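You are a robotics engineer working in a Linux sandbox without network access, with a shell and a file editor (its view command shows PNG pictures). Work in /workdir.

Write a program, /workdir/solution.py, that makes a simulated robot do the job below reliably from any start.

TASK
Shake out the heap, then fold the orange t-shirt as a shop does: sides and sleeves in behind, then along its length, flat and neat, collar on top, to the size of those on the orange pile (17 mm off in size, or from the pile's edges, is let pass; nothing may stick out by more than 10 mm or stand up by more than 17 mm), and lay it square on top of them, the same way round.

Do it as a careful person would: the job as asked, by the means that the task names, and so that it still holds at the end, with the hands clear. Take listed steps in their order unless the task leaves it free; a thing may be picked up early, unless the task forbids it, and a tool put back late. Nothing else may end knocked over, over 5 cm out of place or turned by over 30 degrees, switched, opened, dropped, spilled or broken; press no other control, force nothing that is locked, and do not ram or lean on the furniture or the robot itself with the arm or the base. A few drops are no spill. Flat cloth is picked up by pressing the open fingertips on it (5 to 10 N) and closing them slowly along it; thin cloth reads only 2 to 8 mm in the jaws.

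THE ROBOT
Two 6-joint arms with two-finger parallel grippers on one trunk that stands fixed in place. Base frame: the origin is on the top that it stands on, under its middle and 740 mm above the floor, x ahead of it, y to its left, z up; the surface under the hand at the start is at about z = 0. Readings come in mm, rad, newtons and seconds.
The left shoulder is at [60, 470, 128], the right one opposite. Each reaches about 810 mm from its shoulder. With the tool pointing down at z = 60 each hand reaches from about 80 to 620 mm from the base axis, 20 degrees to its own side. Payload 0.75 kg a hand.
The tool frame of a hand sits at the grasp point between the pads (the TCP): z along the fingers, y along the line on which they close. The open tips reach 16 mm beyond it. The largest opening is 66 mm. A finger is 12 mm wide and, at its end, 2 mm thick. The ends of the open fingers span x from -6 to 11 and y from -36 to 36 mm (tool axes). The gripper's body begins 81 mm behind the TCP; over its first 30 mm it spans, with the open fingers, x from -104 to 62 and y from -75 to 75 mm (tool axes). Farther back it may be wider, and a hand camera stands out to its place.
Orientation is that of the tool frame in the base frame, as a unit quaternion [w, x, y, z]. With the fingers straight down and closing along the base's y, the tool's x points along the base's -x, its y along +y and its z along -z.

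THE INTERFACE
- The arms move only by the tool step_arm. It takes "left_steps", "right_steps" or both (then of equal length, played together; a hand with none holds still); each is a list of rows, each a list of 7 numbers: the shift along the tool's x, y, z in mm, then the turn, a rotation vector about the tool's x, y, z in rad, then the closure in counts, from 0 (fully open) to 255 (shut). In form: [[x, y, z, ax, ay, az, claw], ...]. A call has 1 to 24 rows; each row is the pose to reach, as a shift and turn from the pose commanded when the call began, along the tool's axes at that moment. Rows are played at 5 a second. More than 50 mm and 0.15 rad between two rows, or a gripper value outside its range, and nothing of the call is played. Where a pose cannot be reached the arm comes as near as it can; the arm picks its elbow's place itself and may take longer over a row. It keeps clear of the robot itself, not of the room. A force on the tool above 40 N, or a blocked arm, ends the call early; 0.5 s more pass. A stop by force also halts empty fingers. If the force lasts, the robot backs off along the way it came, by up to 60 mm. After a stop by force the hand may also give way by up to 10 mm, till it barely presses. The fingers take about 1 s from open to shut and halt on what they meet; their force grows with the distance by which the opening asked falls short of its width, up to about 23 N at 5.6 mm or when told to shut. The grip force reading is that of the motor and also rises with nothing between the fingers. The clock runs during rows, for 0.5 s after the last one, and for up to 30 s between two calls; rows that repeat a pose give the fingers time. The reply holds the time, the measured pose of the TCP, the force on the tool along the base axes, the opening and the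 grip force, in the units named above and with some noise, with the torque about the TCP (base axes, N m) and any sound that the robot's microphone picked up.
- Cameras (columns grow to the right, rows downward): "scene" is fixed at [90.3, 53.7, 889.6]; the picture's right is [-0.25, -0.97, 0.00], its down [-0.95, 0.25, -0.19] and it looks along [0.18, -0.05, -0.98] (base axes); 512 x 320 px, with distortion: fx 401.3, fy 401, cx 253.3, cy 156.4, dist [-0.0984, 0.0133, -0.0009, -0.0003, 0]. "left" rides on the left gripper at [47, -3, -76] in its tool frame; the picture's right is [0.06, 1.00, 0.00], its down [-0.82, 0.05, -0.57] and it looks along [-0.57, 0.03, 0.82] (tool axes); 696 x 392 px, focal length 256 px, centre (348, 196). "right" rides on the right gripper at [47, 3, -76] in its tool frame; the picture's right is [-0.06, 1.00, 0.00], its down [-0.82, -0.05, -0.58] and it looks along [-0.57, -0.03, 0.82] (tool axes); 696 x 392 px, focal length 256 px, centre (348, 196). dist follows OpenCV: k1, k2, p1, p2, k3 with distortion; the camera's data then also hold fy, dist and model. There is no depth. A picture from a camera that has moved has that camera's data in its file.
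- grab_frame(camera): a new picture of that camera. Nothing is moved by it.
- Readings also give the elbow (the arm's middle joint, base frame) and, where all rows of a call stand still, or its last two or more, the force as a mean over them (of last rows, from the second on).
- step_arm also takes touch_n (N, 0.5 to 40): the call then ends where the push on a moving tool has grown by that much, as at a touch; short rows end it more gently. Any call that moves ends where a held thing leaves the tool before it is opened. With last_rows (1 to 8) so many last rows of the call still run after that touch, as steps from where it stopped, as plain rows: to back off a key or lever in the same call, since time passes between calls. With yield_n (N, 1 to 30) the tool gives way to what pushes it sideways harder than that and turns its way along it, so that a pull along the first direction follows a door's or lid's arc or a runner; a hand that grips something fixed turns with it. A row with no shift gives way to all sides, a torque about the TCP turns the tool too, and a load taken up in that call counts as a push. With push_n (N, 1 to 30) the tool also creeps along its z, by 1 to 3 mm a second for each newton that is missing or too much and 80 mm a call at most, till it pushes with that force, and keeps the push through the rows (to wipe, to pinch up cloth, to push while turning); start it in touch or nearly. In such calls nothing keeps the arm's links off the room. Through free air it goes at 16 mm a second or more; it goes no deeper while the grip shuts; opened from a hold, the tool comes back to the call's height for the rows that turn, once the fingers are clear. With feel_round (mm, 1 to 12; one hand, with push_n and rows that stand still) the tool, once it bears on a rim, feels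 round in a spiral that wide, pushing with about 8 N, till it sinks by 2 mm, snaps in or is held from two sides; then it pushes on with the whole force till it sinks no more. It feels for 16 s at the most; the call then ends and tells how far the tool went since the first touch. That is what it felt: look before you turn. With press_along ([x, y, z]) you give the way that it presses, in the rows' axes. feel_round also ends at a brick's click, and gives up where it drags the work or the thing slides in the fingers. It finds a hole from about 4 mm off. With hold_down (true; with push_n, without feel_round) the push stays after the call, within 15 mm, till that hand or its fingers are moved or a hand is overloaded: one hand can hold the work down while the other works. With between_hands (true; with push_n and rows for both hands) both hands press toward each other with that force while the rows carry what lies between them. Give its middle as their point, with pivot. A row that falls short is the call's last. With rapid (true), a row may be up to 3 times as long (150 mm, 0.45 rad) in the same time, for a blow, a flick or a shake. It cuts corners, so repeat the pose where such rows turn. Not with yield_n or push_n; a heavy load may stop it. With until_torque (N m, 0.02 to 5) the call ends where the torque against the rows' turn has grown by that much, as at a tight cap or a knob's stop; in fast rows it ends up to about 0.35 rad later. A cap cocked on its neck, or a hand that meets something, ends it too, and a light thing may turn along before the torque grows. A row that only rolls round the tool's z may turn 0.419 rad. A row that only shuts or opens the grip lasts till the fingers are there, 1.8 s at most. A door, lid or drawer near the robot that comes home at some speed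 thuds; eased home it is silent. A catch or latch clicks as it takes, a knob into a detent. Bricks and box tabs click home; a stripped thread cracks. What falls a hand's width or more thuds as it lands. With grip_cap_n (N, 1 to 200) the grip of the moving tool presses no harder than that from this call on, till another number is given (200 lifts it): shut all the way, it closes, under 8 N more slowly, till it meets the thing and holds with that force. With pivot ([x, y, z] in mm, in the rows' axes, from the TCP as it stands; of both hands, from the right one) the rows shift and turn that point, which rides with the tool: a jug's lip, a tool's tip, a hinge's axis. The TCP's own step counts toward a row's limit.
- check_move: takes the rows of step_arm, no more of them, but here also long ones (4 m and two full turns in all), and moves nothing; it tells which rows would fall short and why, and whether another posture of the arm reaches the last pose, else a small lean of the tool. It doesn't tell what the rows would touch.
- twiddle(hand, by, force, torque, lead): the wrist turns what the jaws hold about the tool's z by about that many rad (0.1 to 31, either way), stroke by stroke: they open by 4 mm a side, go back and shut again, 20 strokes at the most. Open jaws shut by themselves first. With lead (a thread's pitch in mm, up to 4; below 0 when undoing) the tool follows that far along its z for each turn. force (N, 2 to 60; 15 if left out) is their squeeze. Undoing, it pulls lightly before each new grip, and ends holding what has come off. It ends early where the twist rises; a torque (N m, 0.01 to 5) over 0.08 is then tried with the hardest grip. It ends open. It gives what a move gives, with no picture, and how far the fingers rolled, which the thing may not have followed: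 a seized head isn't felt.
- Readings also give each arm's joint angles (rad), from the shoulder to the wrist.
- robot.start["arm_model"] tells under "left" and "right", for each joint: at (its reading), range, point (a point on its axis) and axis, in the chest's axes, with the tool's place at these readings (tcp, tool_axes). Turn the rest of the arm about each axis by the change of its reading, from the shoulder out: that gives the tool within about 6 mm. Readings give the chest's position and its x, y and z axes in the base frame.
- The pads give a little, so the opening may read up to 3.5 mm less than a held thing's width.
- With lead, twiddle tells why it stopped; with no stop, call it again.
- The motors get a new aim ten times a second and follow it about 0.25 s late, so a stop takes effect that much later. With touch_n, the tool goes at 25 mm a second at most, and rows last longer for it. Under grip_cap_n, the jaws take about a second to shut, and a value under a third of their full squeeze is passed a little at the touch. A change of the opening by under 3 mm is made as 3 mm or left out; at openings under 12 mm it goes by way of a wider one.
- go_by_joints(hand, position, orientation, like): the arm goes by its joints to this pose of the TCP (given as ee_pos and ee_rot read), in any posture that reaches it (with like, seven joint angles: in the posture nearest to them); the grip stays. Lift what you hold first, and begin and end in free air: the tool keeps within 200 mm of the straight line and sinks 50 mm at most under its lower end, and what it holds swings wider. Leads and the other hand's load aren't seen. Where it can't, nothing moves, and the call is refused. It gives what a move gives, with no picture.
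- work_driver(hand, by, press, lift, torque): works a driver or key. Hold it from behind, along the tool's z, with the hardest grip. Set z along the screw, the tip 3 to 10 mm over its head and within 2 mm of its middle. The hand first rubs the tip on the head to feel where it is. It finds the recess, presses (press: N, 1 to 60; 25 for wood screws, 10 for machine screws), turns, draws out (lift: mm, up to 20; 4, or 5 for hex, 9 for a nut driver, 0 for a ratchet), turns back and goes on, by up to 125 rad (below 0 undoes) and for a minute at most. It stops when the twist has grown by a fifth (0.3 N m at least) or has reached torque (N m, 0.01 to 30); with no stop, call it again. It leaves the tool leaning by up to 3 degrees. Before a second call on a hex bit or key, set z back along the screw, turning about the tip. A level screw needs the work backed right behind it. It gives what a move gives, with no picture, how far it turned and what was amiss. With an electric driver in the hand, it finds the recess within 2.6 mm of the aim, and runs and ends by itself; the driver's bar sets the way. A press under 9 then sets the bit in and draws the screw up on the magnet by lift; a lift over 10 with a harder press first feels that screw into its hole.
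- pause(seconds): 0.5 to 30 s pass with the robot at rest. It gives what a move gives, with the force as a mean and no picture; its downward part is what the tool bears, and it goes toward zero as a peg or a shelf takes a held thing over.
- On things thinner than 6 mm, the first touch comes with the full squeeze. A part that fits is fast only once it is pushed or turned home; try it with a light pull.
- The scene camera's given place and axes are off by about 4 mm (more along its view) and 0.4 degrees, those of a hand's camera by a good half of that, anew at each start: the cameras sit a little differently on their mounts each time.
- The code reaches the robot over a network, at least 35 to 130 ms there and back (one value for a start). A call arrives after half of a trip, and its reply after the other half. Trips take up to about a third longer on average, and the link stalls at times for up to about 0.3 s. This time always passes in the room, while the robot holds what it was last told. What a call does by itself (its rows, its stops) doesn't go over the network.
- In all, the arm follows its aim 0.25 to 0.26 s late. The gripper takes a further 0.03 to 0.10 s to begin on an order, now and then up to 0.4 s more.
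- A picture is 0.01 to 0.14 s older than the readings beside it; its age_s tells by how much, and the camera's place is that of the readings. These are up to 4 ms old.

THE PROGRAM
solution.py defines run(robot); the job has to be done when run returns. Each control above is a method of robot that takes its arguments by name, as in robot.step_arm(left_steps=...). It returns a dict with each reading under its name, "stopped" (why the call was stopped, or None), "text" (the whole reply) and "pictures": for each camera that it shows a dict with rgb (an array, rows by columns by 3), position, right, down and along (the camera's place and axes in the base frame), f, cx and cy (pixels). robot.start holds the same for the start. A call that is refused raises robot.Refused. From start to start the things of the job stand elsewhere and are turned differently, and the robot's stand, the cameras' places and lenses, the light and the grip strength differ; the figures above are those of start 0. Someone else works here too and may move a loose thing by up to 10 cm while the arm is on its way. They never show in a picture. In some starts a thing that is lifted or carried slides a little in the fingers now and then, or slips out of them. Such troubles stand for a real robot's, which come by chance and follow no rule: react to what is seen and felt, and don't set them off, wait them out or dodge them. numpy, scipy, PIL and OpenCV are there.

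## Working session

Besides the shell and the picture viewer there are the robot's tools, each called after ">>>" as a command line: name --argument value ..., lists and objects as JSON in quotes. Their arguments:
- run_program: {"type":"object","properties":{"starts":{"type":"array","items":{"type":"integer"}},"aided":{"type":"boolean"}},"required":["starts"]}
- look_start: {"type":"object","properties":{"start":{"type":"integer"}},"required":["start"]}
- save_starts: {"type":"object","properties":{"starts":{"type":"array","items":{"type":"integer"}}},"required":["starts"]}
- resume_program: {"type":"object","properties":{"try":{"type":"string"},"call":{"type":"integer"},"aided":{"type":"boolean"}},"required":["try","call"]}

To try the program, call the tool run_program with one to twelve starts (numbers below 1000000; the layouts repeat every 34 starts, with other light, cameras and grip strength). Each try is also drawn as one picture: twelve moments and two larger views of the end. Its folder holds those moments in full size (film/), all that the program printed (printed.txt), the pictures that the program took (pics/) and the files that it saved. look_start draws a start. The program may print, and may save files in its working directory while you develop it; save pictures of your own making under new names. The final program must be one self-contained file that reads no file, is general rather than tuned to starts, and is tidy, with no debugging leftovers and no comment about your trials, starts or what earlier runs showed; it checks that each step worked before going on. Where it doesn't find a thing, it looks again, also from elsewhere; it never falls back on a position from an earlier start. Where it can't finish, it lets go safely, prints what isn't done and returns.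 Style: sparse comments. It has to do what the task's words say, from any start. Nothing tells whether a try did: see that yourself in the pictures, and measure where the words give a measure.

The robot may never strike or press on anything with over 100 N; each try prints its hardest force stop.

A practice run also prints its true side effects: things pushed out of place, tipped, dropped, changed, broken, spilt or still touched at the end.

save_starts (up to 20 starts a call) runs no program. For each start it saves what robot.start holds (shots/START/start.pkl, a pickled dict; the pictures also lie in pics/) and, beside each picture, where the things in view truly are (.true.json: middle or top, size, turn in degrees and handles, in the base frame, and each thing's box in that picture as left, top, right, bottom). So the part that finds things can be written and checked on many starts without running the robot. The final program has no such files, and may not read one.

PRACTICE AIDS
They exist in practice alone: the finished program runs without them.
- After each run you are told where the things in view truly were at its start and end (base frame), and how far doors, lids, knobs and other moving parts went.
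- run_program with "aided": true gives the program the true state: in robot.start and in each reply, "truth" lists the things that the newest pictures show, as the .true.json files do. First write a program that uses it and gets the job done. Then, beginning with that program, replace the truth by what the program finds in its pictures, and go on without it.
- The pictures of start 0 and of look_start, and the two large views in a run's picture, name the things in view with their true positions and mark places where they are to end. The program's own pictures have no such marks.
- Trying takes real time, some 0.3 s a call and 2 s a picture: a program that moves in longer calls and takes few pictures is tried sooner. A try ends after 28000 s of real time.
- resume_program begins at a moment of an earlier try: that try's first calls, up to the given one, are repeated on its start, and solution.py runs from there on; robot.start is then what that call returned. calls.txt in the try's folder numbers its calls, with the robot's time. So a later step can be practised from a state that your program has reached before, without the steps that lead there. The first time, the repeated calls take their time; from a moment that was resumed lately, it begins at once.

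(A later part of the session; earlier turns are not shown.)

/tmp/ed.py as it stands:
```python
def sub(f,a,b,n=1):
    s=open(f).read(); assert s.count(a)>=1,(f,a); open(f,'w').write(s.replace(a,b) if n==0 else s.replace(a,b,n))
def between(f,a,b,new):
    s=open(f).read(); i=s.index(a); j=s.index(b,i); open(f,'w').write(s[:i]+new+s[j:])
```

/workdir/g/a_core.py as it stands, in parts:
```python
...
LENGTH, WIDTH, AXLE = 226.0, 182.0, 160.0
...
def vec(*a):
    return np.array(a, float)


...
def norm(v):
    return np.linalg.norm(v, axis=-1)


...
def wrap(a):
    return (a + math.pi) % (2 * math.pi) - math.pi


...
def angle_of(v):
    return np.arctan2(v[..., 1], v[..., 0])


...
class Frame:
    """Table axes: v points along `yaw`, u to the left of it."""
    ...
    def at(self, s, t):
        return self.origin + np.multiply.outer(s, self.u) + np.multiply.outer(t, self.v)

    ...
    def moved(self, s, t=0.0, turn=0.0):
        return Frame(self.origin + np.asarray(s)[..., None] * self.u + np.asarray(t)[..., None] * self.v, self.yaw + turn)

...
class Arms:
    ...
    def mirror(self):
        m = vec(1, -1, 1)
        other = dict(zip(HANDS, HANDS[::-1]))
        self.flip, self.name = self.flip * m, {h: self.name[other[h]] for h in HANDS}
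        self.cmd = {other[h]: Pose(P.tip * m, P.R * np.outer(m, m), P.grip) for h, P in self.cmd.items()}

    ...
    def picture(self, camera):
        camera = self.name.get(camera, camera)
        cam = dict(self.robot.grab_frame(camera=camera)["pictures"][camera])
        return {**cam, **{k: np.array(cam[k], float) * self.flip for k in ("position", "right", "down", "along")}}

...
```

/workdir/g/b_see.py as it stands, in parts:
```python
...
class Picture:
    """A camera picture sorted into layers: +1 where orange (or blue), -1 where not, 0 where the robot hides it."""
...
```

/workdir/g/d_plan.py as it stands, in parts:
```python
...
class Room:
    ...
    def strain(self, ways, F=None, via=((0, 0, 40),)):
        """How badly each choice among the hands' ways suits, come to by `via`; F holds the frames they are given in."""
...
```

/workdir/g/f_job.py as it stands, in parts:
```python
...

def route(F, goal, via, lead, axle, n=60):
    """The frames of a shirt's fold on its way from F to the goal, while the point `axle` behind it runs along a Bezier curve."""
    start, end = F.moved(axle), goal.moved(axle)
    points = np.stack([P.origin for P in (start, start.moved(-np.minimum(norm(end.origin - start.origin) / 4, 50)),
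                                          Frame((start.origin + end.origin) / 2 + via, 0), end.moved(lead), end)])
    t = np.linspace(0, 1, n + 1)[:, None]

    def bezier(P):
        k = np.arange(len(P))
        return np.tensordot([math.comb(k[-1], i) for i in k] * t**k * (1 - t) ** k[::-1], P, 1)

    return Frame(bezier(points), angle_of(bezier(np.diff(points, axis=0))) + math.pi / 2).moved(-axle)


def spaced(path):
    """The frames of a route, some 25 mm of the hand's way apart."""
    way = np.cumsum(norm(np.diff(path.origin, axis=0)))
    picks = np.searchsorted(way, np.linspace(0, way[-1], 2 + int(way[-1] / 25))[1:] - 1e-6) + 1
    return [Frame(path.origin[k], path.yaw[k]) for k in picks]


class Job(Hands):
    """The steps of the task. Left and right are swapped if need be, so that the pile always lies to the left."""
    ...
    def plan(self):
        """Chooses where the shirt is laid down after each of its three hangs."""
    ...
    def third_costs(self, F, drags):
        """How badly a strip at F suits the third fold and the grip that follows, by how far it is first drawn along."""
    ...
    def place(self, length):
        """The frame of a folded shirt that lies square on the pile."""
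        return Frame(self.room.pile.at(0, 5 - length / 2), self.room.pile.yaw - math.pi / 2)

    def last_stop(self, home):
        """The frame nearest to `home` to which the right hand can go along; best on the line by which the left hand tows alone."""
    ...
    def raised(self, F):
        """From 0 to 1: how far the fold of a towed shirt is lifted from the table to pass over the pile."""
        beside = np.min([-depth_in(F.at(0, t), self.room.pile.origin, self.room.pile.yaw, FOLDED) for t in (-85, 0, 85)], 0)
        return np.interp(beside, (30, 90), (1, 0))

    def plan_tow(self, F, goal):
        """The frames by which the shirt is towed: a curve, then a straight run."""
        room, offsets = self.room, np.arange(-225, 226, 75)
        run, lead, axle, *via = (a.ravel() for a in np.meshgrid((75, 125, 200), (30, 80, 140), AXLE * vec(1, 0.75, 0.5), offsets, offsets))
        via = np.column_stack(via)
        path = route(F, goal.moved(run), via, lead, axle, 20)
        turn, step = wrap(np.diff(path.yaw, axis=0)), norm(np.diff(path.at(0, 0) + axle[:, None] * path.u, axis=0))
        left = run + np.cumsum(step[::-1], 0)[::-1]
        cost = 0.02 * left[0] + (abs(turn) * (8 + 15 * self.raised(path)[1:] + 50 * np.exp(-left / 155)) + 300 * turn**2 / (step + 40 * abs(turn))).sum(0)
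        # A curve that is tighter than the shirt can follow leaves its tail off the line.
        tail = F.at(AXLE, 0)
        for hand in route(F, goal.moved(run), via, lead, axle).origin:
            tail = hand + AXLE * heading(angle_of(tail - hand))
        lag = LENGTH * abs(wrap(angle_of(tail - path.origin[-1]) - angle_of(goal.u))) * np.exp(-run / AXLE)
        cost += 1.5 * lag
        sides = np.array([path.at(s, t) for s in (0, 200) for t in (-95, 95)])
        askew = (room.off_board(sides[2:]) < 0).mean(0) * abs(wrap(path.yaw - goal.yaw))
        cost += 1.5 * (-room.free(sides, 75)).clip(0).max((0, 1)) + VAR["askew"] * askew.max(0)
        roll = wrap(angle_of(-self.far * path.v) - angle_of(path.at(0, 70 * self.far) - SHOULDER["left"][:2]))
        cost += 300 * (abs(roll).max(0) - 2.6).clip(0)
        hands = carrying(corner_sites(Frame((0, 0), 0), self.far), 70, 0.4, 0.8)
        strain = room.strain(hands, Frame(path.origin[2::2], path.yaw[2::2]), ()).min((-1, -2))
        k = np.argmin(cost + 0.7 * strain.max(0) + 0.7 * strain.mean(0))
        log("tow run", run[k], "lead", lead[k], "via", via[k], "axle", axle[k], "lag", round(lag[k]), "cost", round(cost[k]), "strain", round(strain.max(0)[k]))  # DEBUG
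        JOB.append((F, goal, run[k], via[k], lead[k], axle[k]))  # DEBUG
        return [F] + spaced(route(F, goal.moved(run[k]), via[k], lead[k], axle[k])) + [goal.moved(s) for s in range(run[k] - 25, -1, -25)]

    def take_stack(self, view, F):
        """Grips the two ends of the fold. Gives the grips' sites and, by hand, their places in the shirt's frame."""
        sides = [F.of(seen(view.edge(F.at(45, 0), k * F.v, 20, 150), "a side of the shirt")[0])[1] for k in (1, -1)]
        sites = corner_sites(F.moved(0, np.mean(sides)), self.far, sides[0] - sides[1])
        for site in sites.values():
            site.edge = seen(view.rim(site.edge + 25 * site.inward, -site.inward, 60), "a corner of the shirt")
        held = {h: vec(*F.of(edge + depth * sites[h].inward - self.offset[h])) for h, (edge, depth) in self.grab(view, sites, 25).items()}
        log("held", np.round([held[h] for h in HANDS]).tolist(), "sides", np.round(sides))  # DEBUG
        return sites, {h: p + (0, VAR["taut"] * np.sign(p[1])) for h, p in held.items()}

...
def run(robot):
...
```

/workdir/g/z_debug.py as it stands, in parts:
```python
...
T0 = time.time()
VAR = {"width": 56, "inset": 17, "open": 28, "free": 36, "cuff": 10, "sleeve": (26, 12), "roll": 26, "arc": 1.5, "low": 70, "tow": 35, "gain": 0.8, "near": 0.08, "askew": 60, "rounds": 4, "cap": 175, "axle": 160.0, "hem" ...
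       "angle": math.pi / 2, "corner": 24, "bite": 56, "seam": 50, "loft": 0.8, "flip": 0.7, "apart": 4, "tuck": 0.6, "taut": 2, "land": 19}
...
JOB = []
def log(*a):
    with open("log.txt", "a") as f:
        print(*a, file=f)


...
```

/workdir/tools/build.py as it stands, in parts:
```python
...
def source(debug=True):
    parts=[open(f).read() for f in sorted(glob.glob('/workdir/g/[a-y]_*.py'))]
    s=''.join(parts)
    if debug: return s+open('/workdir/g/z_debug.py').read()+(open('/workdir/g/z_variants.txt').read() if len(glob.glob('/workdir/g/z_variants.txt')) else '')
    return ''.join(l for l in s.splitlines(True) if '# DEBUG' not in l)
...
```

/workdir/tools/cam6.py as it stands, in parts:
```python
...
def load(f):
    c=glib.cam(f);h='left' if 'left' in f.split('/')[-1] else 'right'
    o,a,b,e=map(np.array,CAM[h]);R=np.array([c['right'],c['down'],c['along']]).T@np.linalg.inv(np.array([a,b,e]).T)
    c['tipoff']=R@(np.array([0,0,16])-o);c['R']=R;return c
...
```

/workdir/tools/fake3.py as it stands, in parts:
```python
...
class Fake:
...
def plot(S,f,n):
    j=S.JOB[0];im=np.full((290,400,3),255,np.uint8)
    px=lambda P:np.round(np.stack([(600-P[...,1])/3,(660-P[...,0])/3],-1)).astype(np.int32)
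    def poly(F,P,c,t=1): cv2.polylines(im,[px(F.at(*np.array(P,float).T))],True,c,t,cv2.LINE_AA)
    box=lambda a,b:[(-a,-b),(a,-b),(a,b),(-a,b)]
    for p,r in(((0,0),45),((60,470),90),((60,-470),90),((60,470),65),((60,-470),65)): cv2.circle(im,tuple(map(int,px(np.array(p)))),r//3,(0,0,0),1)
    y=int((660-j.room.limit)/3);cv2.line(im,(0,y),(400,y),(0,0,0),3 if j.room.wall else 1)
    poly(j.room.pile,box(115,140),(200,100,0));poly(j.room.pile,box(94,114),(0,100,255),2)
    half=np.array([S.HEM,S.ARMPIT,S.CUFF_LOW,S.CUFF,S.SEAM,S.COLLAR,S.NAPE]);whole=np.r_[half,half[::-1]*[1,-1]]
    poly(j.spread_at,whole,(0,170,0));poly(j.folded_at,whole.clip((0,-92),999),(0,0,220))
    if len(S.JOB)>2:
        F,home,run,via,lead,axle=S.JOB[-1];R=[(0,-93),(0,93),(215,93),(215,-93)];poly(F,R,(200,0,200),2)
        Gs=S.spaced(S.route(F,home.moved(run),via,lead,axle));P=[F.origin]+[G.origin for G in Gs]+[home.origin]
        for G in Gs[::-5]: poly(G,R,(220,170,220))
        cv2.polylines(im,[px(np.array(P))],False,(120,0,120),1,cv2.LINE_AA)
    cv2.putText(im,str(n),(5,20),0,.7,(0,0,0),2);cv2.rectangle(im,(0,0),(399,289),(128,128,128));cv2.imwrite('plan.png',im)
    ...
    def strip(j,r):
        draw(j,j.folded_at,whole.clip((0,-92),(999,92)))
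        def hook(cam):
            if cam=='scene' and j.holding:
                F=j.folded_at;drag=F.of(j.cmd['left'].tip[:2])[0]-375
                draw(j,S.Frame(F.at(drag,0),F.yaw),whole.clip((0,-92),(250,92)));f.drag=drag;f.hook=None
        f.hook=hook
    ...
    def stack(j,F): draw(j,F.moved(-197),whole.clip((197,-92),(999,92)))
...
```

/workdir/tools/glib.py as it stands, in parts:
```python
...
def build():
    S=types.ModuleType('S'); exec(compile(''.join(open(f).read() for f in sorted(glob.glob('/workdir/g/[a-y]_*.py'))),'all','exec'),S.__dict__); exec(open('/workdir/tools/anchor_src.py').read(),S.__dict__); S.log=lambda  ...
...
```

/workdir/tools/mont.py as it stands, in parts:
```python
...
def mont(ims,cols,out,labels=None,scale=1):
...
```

View /workdir/view/a.png

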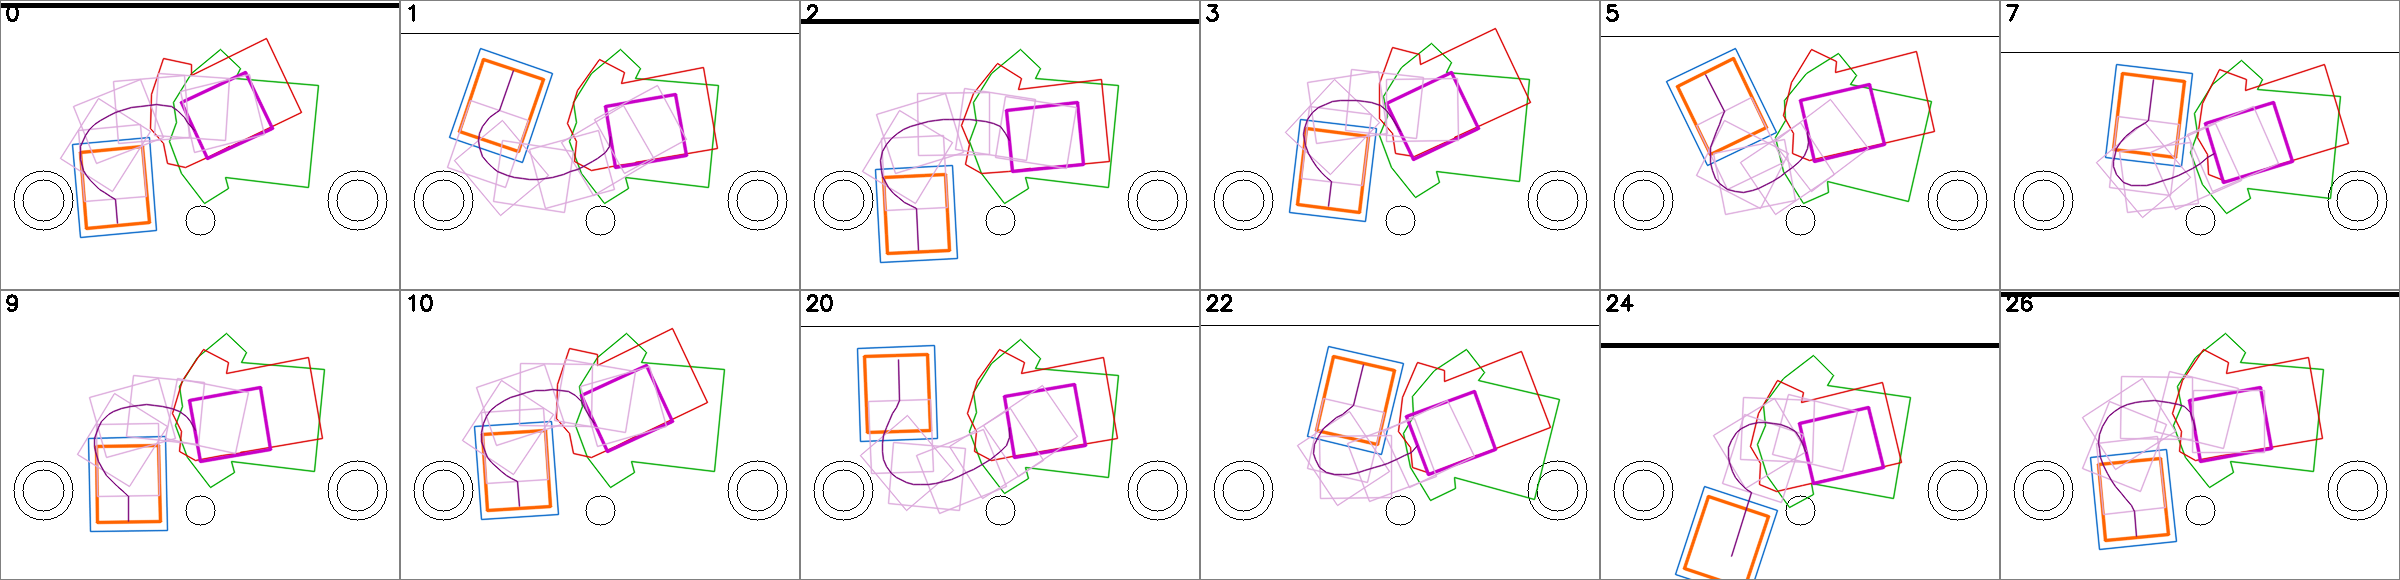

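```bash
cd /workdir && grep -E "^pile" /tmp/fk/24/log.txt; grep -h "last stop" runs/029_*/log.txt | tr '\n' ';'; cat > tools/plans.py <<'E'
# planning only: plans.py "VAR overrides" [layouts]
import sys,pickle,os; sys.path.insert(0,'/workdir/tools')
import numpy as np,cv2,types,build,glib,fake3
from mont import mont
def one(a):
    n,var=a;os.makedirs(f'/tmp/fk/{n}',exist_ok=True);os.chdir(f'/tmp/fk/{n}');open('log.txt','w').close()
    S=types.ModuleType('S');exec(compile(build.source(),'all','exec'),S.__dict__);S.VAR.update(var)
    f=fake3.Fake(n,S);f.cloth=[];j=S.Job(f);S.JOB[:]=j,0;p=f.pile
    if p.origin[1]<0: j.mirror();p=S.Frame(p.origin*(1,-1),-p.yaw)
    j.room.pile,j.room.limit,j.room.wall=p.moved(0,-4),f.limit,f.wall;j.scene=S.Picture(j.picture('scene'));j.far=1 if j.place(226).v[1]>0 else -1
    c=f'/tmp/fk/{n}/plan.pkl'
    if os.path.exists(c) and not var.get('replan'): j.spread_at,j.folded_at=(S.Frame(*x) for x in pickle.load(open(c,'rb')))
    else: j.plan();pickle.dump([(F.origin,F.yaw) for F in (j.spread_at,j.folded_at)],open(c,'wb'))
    F=j.folded_at;drags=np.arange(110,271,20);drag=drags[j.third_costs(S.Frame(F.origin[None],S.vec(F.yaw)),drags).argmin()]
    G=F.moved(drag+183,0,np.pi);home=j.place(228);stop=j.last_stop(home);j.plan_tow(G,stop)
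    fake3.plot(S,f,n)
    return f"{n} {p.origin.round()} drag {drag} "+' '.join(l.strip() for l in open('log.txt') if l.startswith(('last','tow')))
if __name__=='__main__':
    from multiprocessing import Pool
    var=eval('dict('+sys.argv[1]+')');ns=[int(a) for a in sys.argv[2:]] or list(range(34))
    with Pool(2) as p:
        for r in p.imap(one,[(n,var) for n in ns]): print(r)
    mont([cv2.imread(f'/tmp/fk/{n}/plan.png') for n in ns],6,'/workdir/view/a.png',['']*len(ns))
E
python3 - <<'E'
import sys; sys.path.insert(0,'tools')
from ed import *
sub('g/f_job.py','cost += 1.5 * lag','cost += VAR["lag"] * lag')
sub('g/z_debug.py','"low": 70,','"lag": 1.5, "low": 70,')
E
time OMP_NUM_THREADS=1 python3 tools/plans.py "lag=0.4,askew=120"
```

```text
pile hand [-94. 222.] -0.312 scene [-96. 222.] -0.315 1.0
pile now [-96. 222.] -0.315 1.0
last stop 0.0 0.66;last stop 0.0 0.66;last stop 0.0 0.66;last stop 0.0 0.66;last stop 0.0 0.66;last stop 0.0 0.66;last stop 0.0 0.66;last stop 0.0 0.66;last stop 0.0 0.66;last stop 0.0 0.66;last stop 0.0 0.66;last stop 90.0 0.66;0 [ 99. 257.] drag 150 last stop 0.0 0.66 tow run 125 lead 80 via [ 75 150] axle 80.0 lag 62 cost 103 strain 20
1 [345. 298.] drag 150 last stop 0.0 0.66 tow run 75 lead 140 via [-225  -75] axle 80.0 lag 99 cost 150 strain 43
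2 [ 20. 252.] drag 130 last stop 0.0 0.66 tow run 200 lead 140 via [150  75] axle 80.0 lag 35 cost 84 strain 20
3 [150. 202.] drag 190 last stop 0.0 0.66 tow run 125 lead 30 via [ 0 75] axle 80.0 lag 60 cost 98 strain 0
4 [ -7. 217.] drag 210 last stop 0.0 0.66 tow run 200 lead 30 via [ 0 75] axle 80.0 lag 32 cost 63 strain 8
5 [341. 236.] drag 210 last stop 0.0 0.66 tow run 75 lead 140 via [   0 -150] axle 80.0 lag 68 cost 98 strain 10
6 [314. 333.] drag 150 last stop 0.0 0.66 tow run 75 lead 140 via [-225    0] axle 80.0 lag 84 cost 133 strain 85
7 [315. 154.] drag 230 last stop 0.0 0.66 tow run 125 lead 140 via [  0 -75] axle 120.0 lag 45 cost 119 strain 10
8 [-40. 235.] drag 170 last stop 0.0 0.66 tow run 125 lead 140 via [75  0] axle 80.0 lag 46 cost 84 strain 10
9 [ 78. 217.] drag 210 last stop 0.0 0.66 tow run 75 lead 80 via [ 0 75] axle 80.0 lag 74 cost 100 strain 11
10 [120. 252.] drag 170 last stop 0.0 0.66 tow run 75 lead 80 via [75  0] axle 120.0 lag 42 cost 107 strain 20
11 [181. 209.] drag 250 last stop 0.0 0.66 tow run 75 lead 30 via [ 75 150] axle 120.0 lag 48 cost 126 strain 20
12 [321. 254.] drag 150 last stop 0.0 0.66 tow run 200 lead 140 via [  0 -75] axle 80.0 lag 54 cost 113 strain 20
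13 [324. 267.] drag 150 last stop 0.0 0.66 tow run 125 lead 80 via [-225   75] axle 120.0 lag 32 cost 102 strain 20
14 [190. 245.] drag 210 last stop 0.0 0.66 tow run 75 lead 30 via [75 75] axle 80.0 lag 91 cost 128 strain 20
15 [252. 191.] drag 210 last stop 0.0 0.66 tow run 75 lead 80 via [-75  75] axle 120.0 lag 53 cost 128 strain 20
16 [ 89. 270.] drag 150 last stop 0.0 0.66 tow run 75 lead 140 via [ 75 150] axle 80.0 lag 74 cost 112 strain 24
17 [164. 238.] drag 170 last stop 0.0 0.66 tow run 75 lead 140 via [  75 -150] axle 120.0 lag 57 cost 139 strain 30
18 [ -3. 210.] drag 150 last stop 0.0 0.66 tow run 75 lead 140 via [150  75] axle 160.0 lag 2 cost 71 strain 10
19 [  6. 219.] drag 210 last stop 0.0 0.66 tow run 75 lead 140 via [  0 150] axle 160.0 lag 1 cost 65 strain 10
20 [351. 309.] drag 150 last stop 10.0 0.66 tow run 125 lead 140 via [-225    0] axle 80.0 lag 58 cost 113 strain 23
21 [309. 376.] drag 150 last stop 90.0 0.66 tow run 125 lead 140 via [-150   75] axle 80.0 lag 59 cost 104 strain 24
22 [331. 136.] drag 230 last stop 0.0 0.66 tow run 200 lead 80 via [  0 -75] axle 80.0 lag 69 cost 120 strain 10
23 [-40. 250.] drag 170 last stop 0.0 0.66 tow run 200 lead 140 via [150 150] axle 80.0 lag 30 cost 74 strain 20
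24 [-96. 222.] drag 110 last stop 90.0 0.33 tow run 200 lead 80 via [75 75] axle 120.0 lag 16 cost 55 strain 0
25 [-85. 200.] drag 170 last stop 50.0 0.66 tow run 200 lead 140 via [75 75] axle 80.0 lag 32 cost 67 strain 0
26 [ 33. 202.] drag 210 last stop 0.0 0.66 tow run 125 lead 80 via [ 0 75] axle 80.0 lag 60 cost 93 strain 10
27 [-70. 235.] drag 170 last stop 20.0 0.66 tow run 200 lead 140 via [150 150] axle 80.0 lag 31 cost 70 strain 20
28 [351. 392.] drag 150 last stop 100.0 0.66 tow run 75 lead 140 via [-225    0] axle 80.0 lag 76 cost 120 strain 35
29 [ 46. 238.] drag 190 last stop 0.0 0.66 tow run 125 lead 80 via [ 0 75] axle 80.0 lag 49 cost 78 strain 13
30 [327. 384.] drag 150 last stop 80.0 0.66 tow run 75 lead 140 via [-225 -150] axle 80.0 lag 88 cost 168 strain 64
31 [199. 219.] drag 250 last stop 0.0 0.66 tow run 75 lead 30 via [ 0 75] axle 80.0 lag 70 cost 108 strain 10
32 [351. 156.] drag 230 last stop 0.0 0.66 tow run 200 lead 140 via [-150  150] axle 80.0 lag 58 cost 112 strain 20
33 [-23. 249.] drag 150 last stop 0.0 0.66 tow run 200 lead 140 via [150 150] axle 80.0 lag 27 cost 65 strain 20
real	1m8.316s
user	2m0.170s
sys	0m10.908s
```

View /workdir/view/a.png

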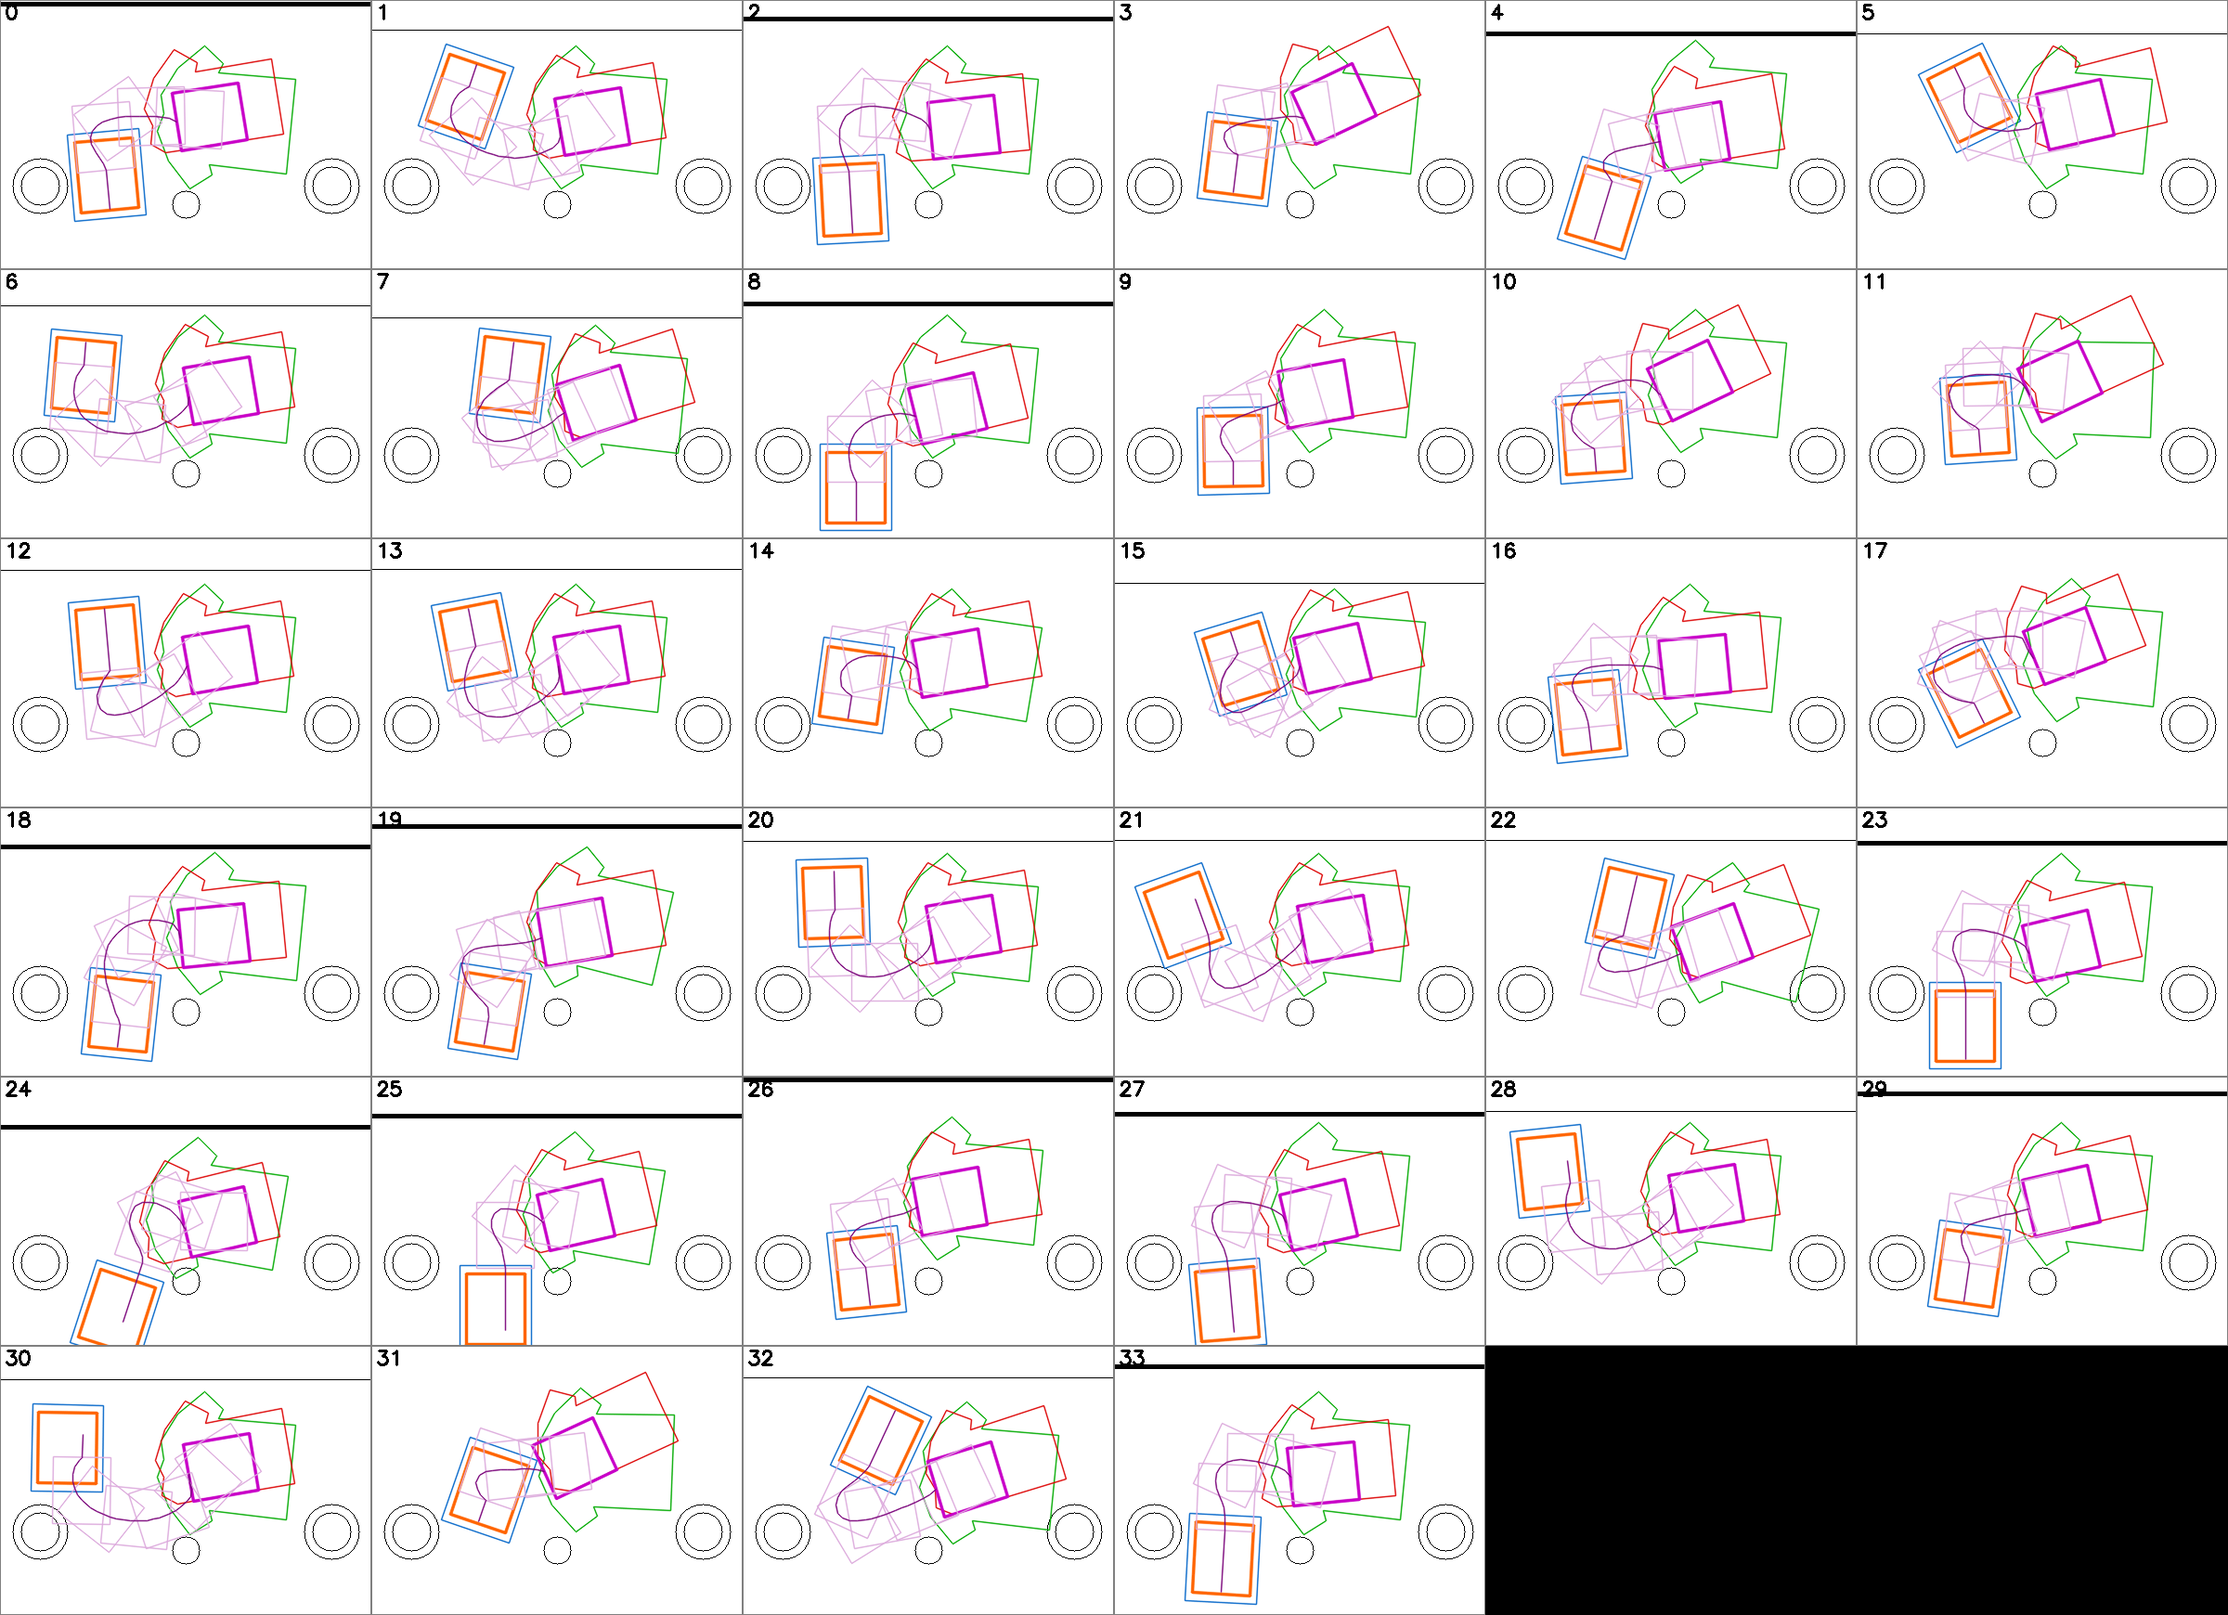

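```bash
cd /workdir && python3 - <<'E'
import sys; sys.path.insert(0,'tools')
from ed import *
f='g/f_job.py'
between(f,'def route','def spaced','''def route(F, goal, via, lead, n=60):
    """The frames of a shirt's fold on its way from F to the goal, while the point that it turns about runs along a Bezier curve.

    The shirt turns ahead of the curve by as much as two hands can draw it crabwise."""
    start, end = F.moved(AXLE), goal.moved(AXLE)
    points = np.stack([P.origin for P in (start, start.moved(-np.minimum(norm(end.origin - start.origin) / 4, 50)),
                                          Frame((start.origin + end.origin) / 2 + via, 0), end.moved(lead), end)])
    t = np.linspace(0, 1, n + 1)[:, None]

    def bezier(P):
        k = np.arange(len(P))
        return np.tensordot([math.comb(k[-1], i) for i in k] * t**k * (1 - t) ** k[::-1], P, 1)

    yaw = angle_of(bezier(np.diff(points, axis=0))) + math.pi / 2
    ahead = VAR["crab"] * np.tanh(wrap(goal.yaw - yaw).T / VAR["crab"]) * np.minimum(2.5 * t[:, 0], 1)
    return Frame(bezier(points), yaw + ahead.T).moved(-AXLE)


''')
between(f,'        run, lead, axle, *via','        sides = np.array([path','''        run, lead, *via = (a.ravel() for a in np.meshgrid((75, 100, 150, 200), (30, 80, 140), offsets, offsets))
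        via = np.column_stack(via)
        path = route(F, goal.moved(run), via, lead, 20)
        turn, step = wrap(np.diff(path.yaw, axis=0)), norm(np.diff(path.at(AXLE, 0), axis=0))
        left = run + np.cumsum(step[::-1], 0)[::-1]
        cost = 0.02 * left[0] + (abs(turn) * (8 + 15 * self.raised(path)[1:] + 50 * np.exp(-left / 155)) + VAR["tight"] * turn**2 / (step + 40 * abs(turn))).sum(0)
''')
between(f,'        log("tow run"','    def take_stack','''        log("tow run", run[k], "lead", lead[k], "via", via[k], "cost", round(cost[k]), "strain", round(strain.max(0)[k]), "askew", round(askew.max(0)[k], 2), "radius", round((step / abs(turn))[:, k].min()))  # DEBUG
        JOB.append((F, goal, run[k], via[k], lead[k]))  # DEBUG
        return [F] + spaced(route(F, goal.moved(run[k]), via[k], lead[k])) + [goal.moved(s) for s in range(run[k] - 25, -1, -25)]

''')
sub(f,'np.arange(-225, 226, 75)','np.arange(-240, 241, 60)')
sub('g/z_debug.py','"lag": 1.5,','"crab": 0.35, "tight": 800,')
sub('tools/fake3.py','F,home,run,via,lead,axle=','F,home,run,via,lead=');sub('tools/fake3.py','via,lead,axle))','via,lead))')
E
time OMP_NUM_THREADS=1 python3 tools/plans.py "askew=80"
```

```text
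multiprocessing.pool.RemoteTraceback: 
"""
Traceback (most recent call last):
  File "/workdir/tools/plans.py", line 15, in one
    G=F.moved(drag+183,0,np.pi);home=j.place(228);stop=j.last_stop(home);j.plan_tow(G,stop)
                                                                         ~~~~~~~~~~^^^^^^^^
  File "all", line 1264, in plan_tow
  File "all", line 891, in route
ValueError: all input arrays must have the same shape
"""

The above exception was the direct cause of the following exception:

Traceback (most recent call last):
  File "/workdir/tools/plans.py", line 22, in <module>
    for r in p.imap(one,[(n,var) for n in ns]): print(r)
             ~~~~~~^^^^^^^^^^^^^^^^^^^^^^^^^^^
ValueError: all input arrays must have the same shape

real	0m0.872s
user	0m1.073s
sys	0m0.150s
```

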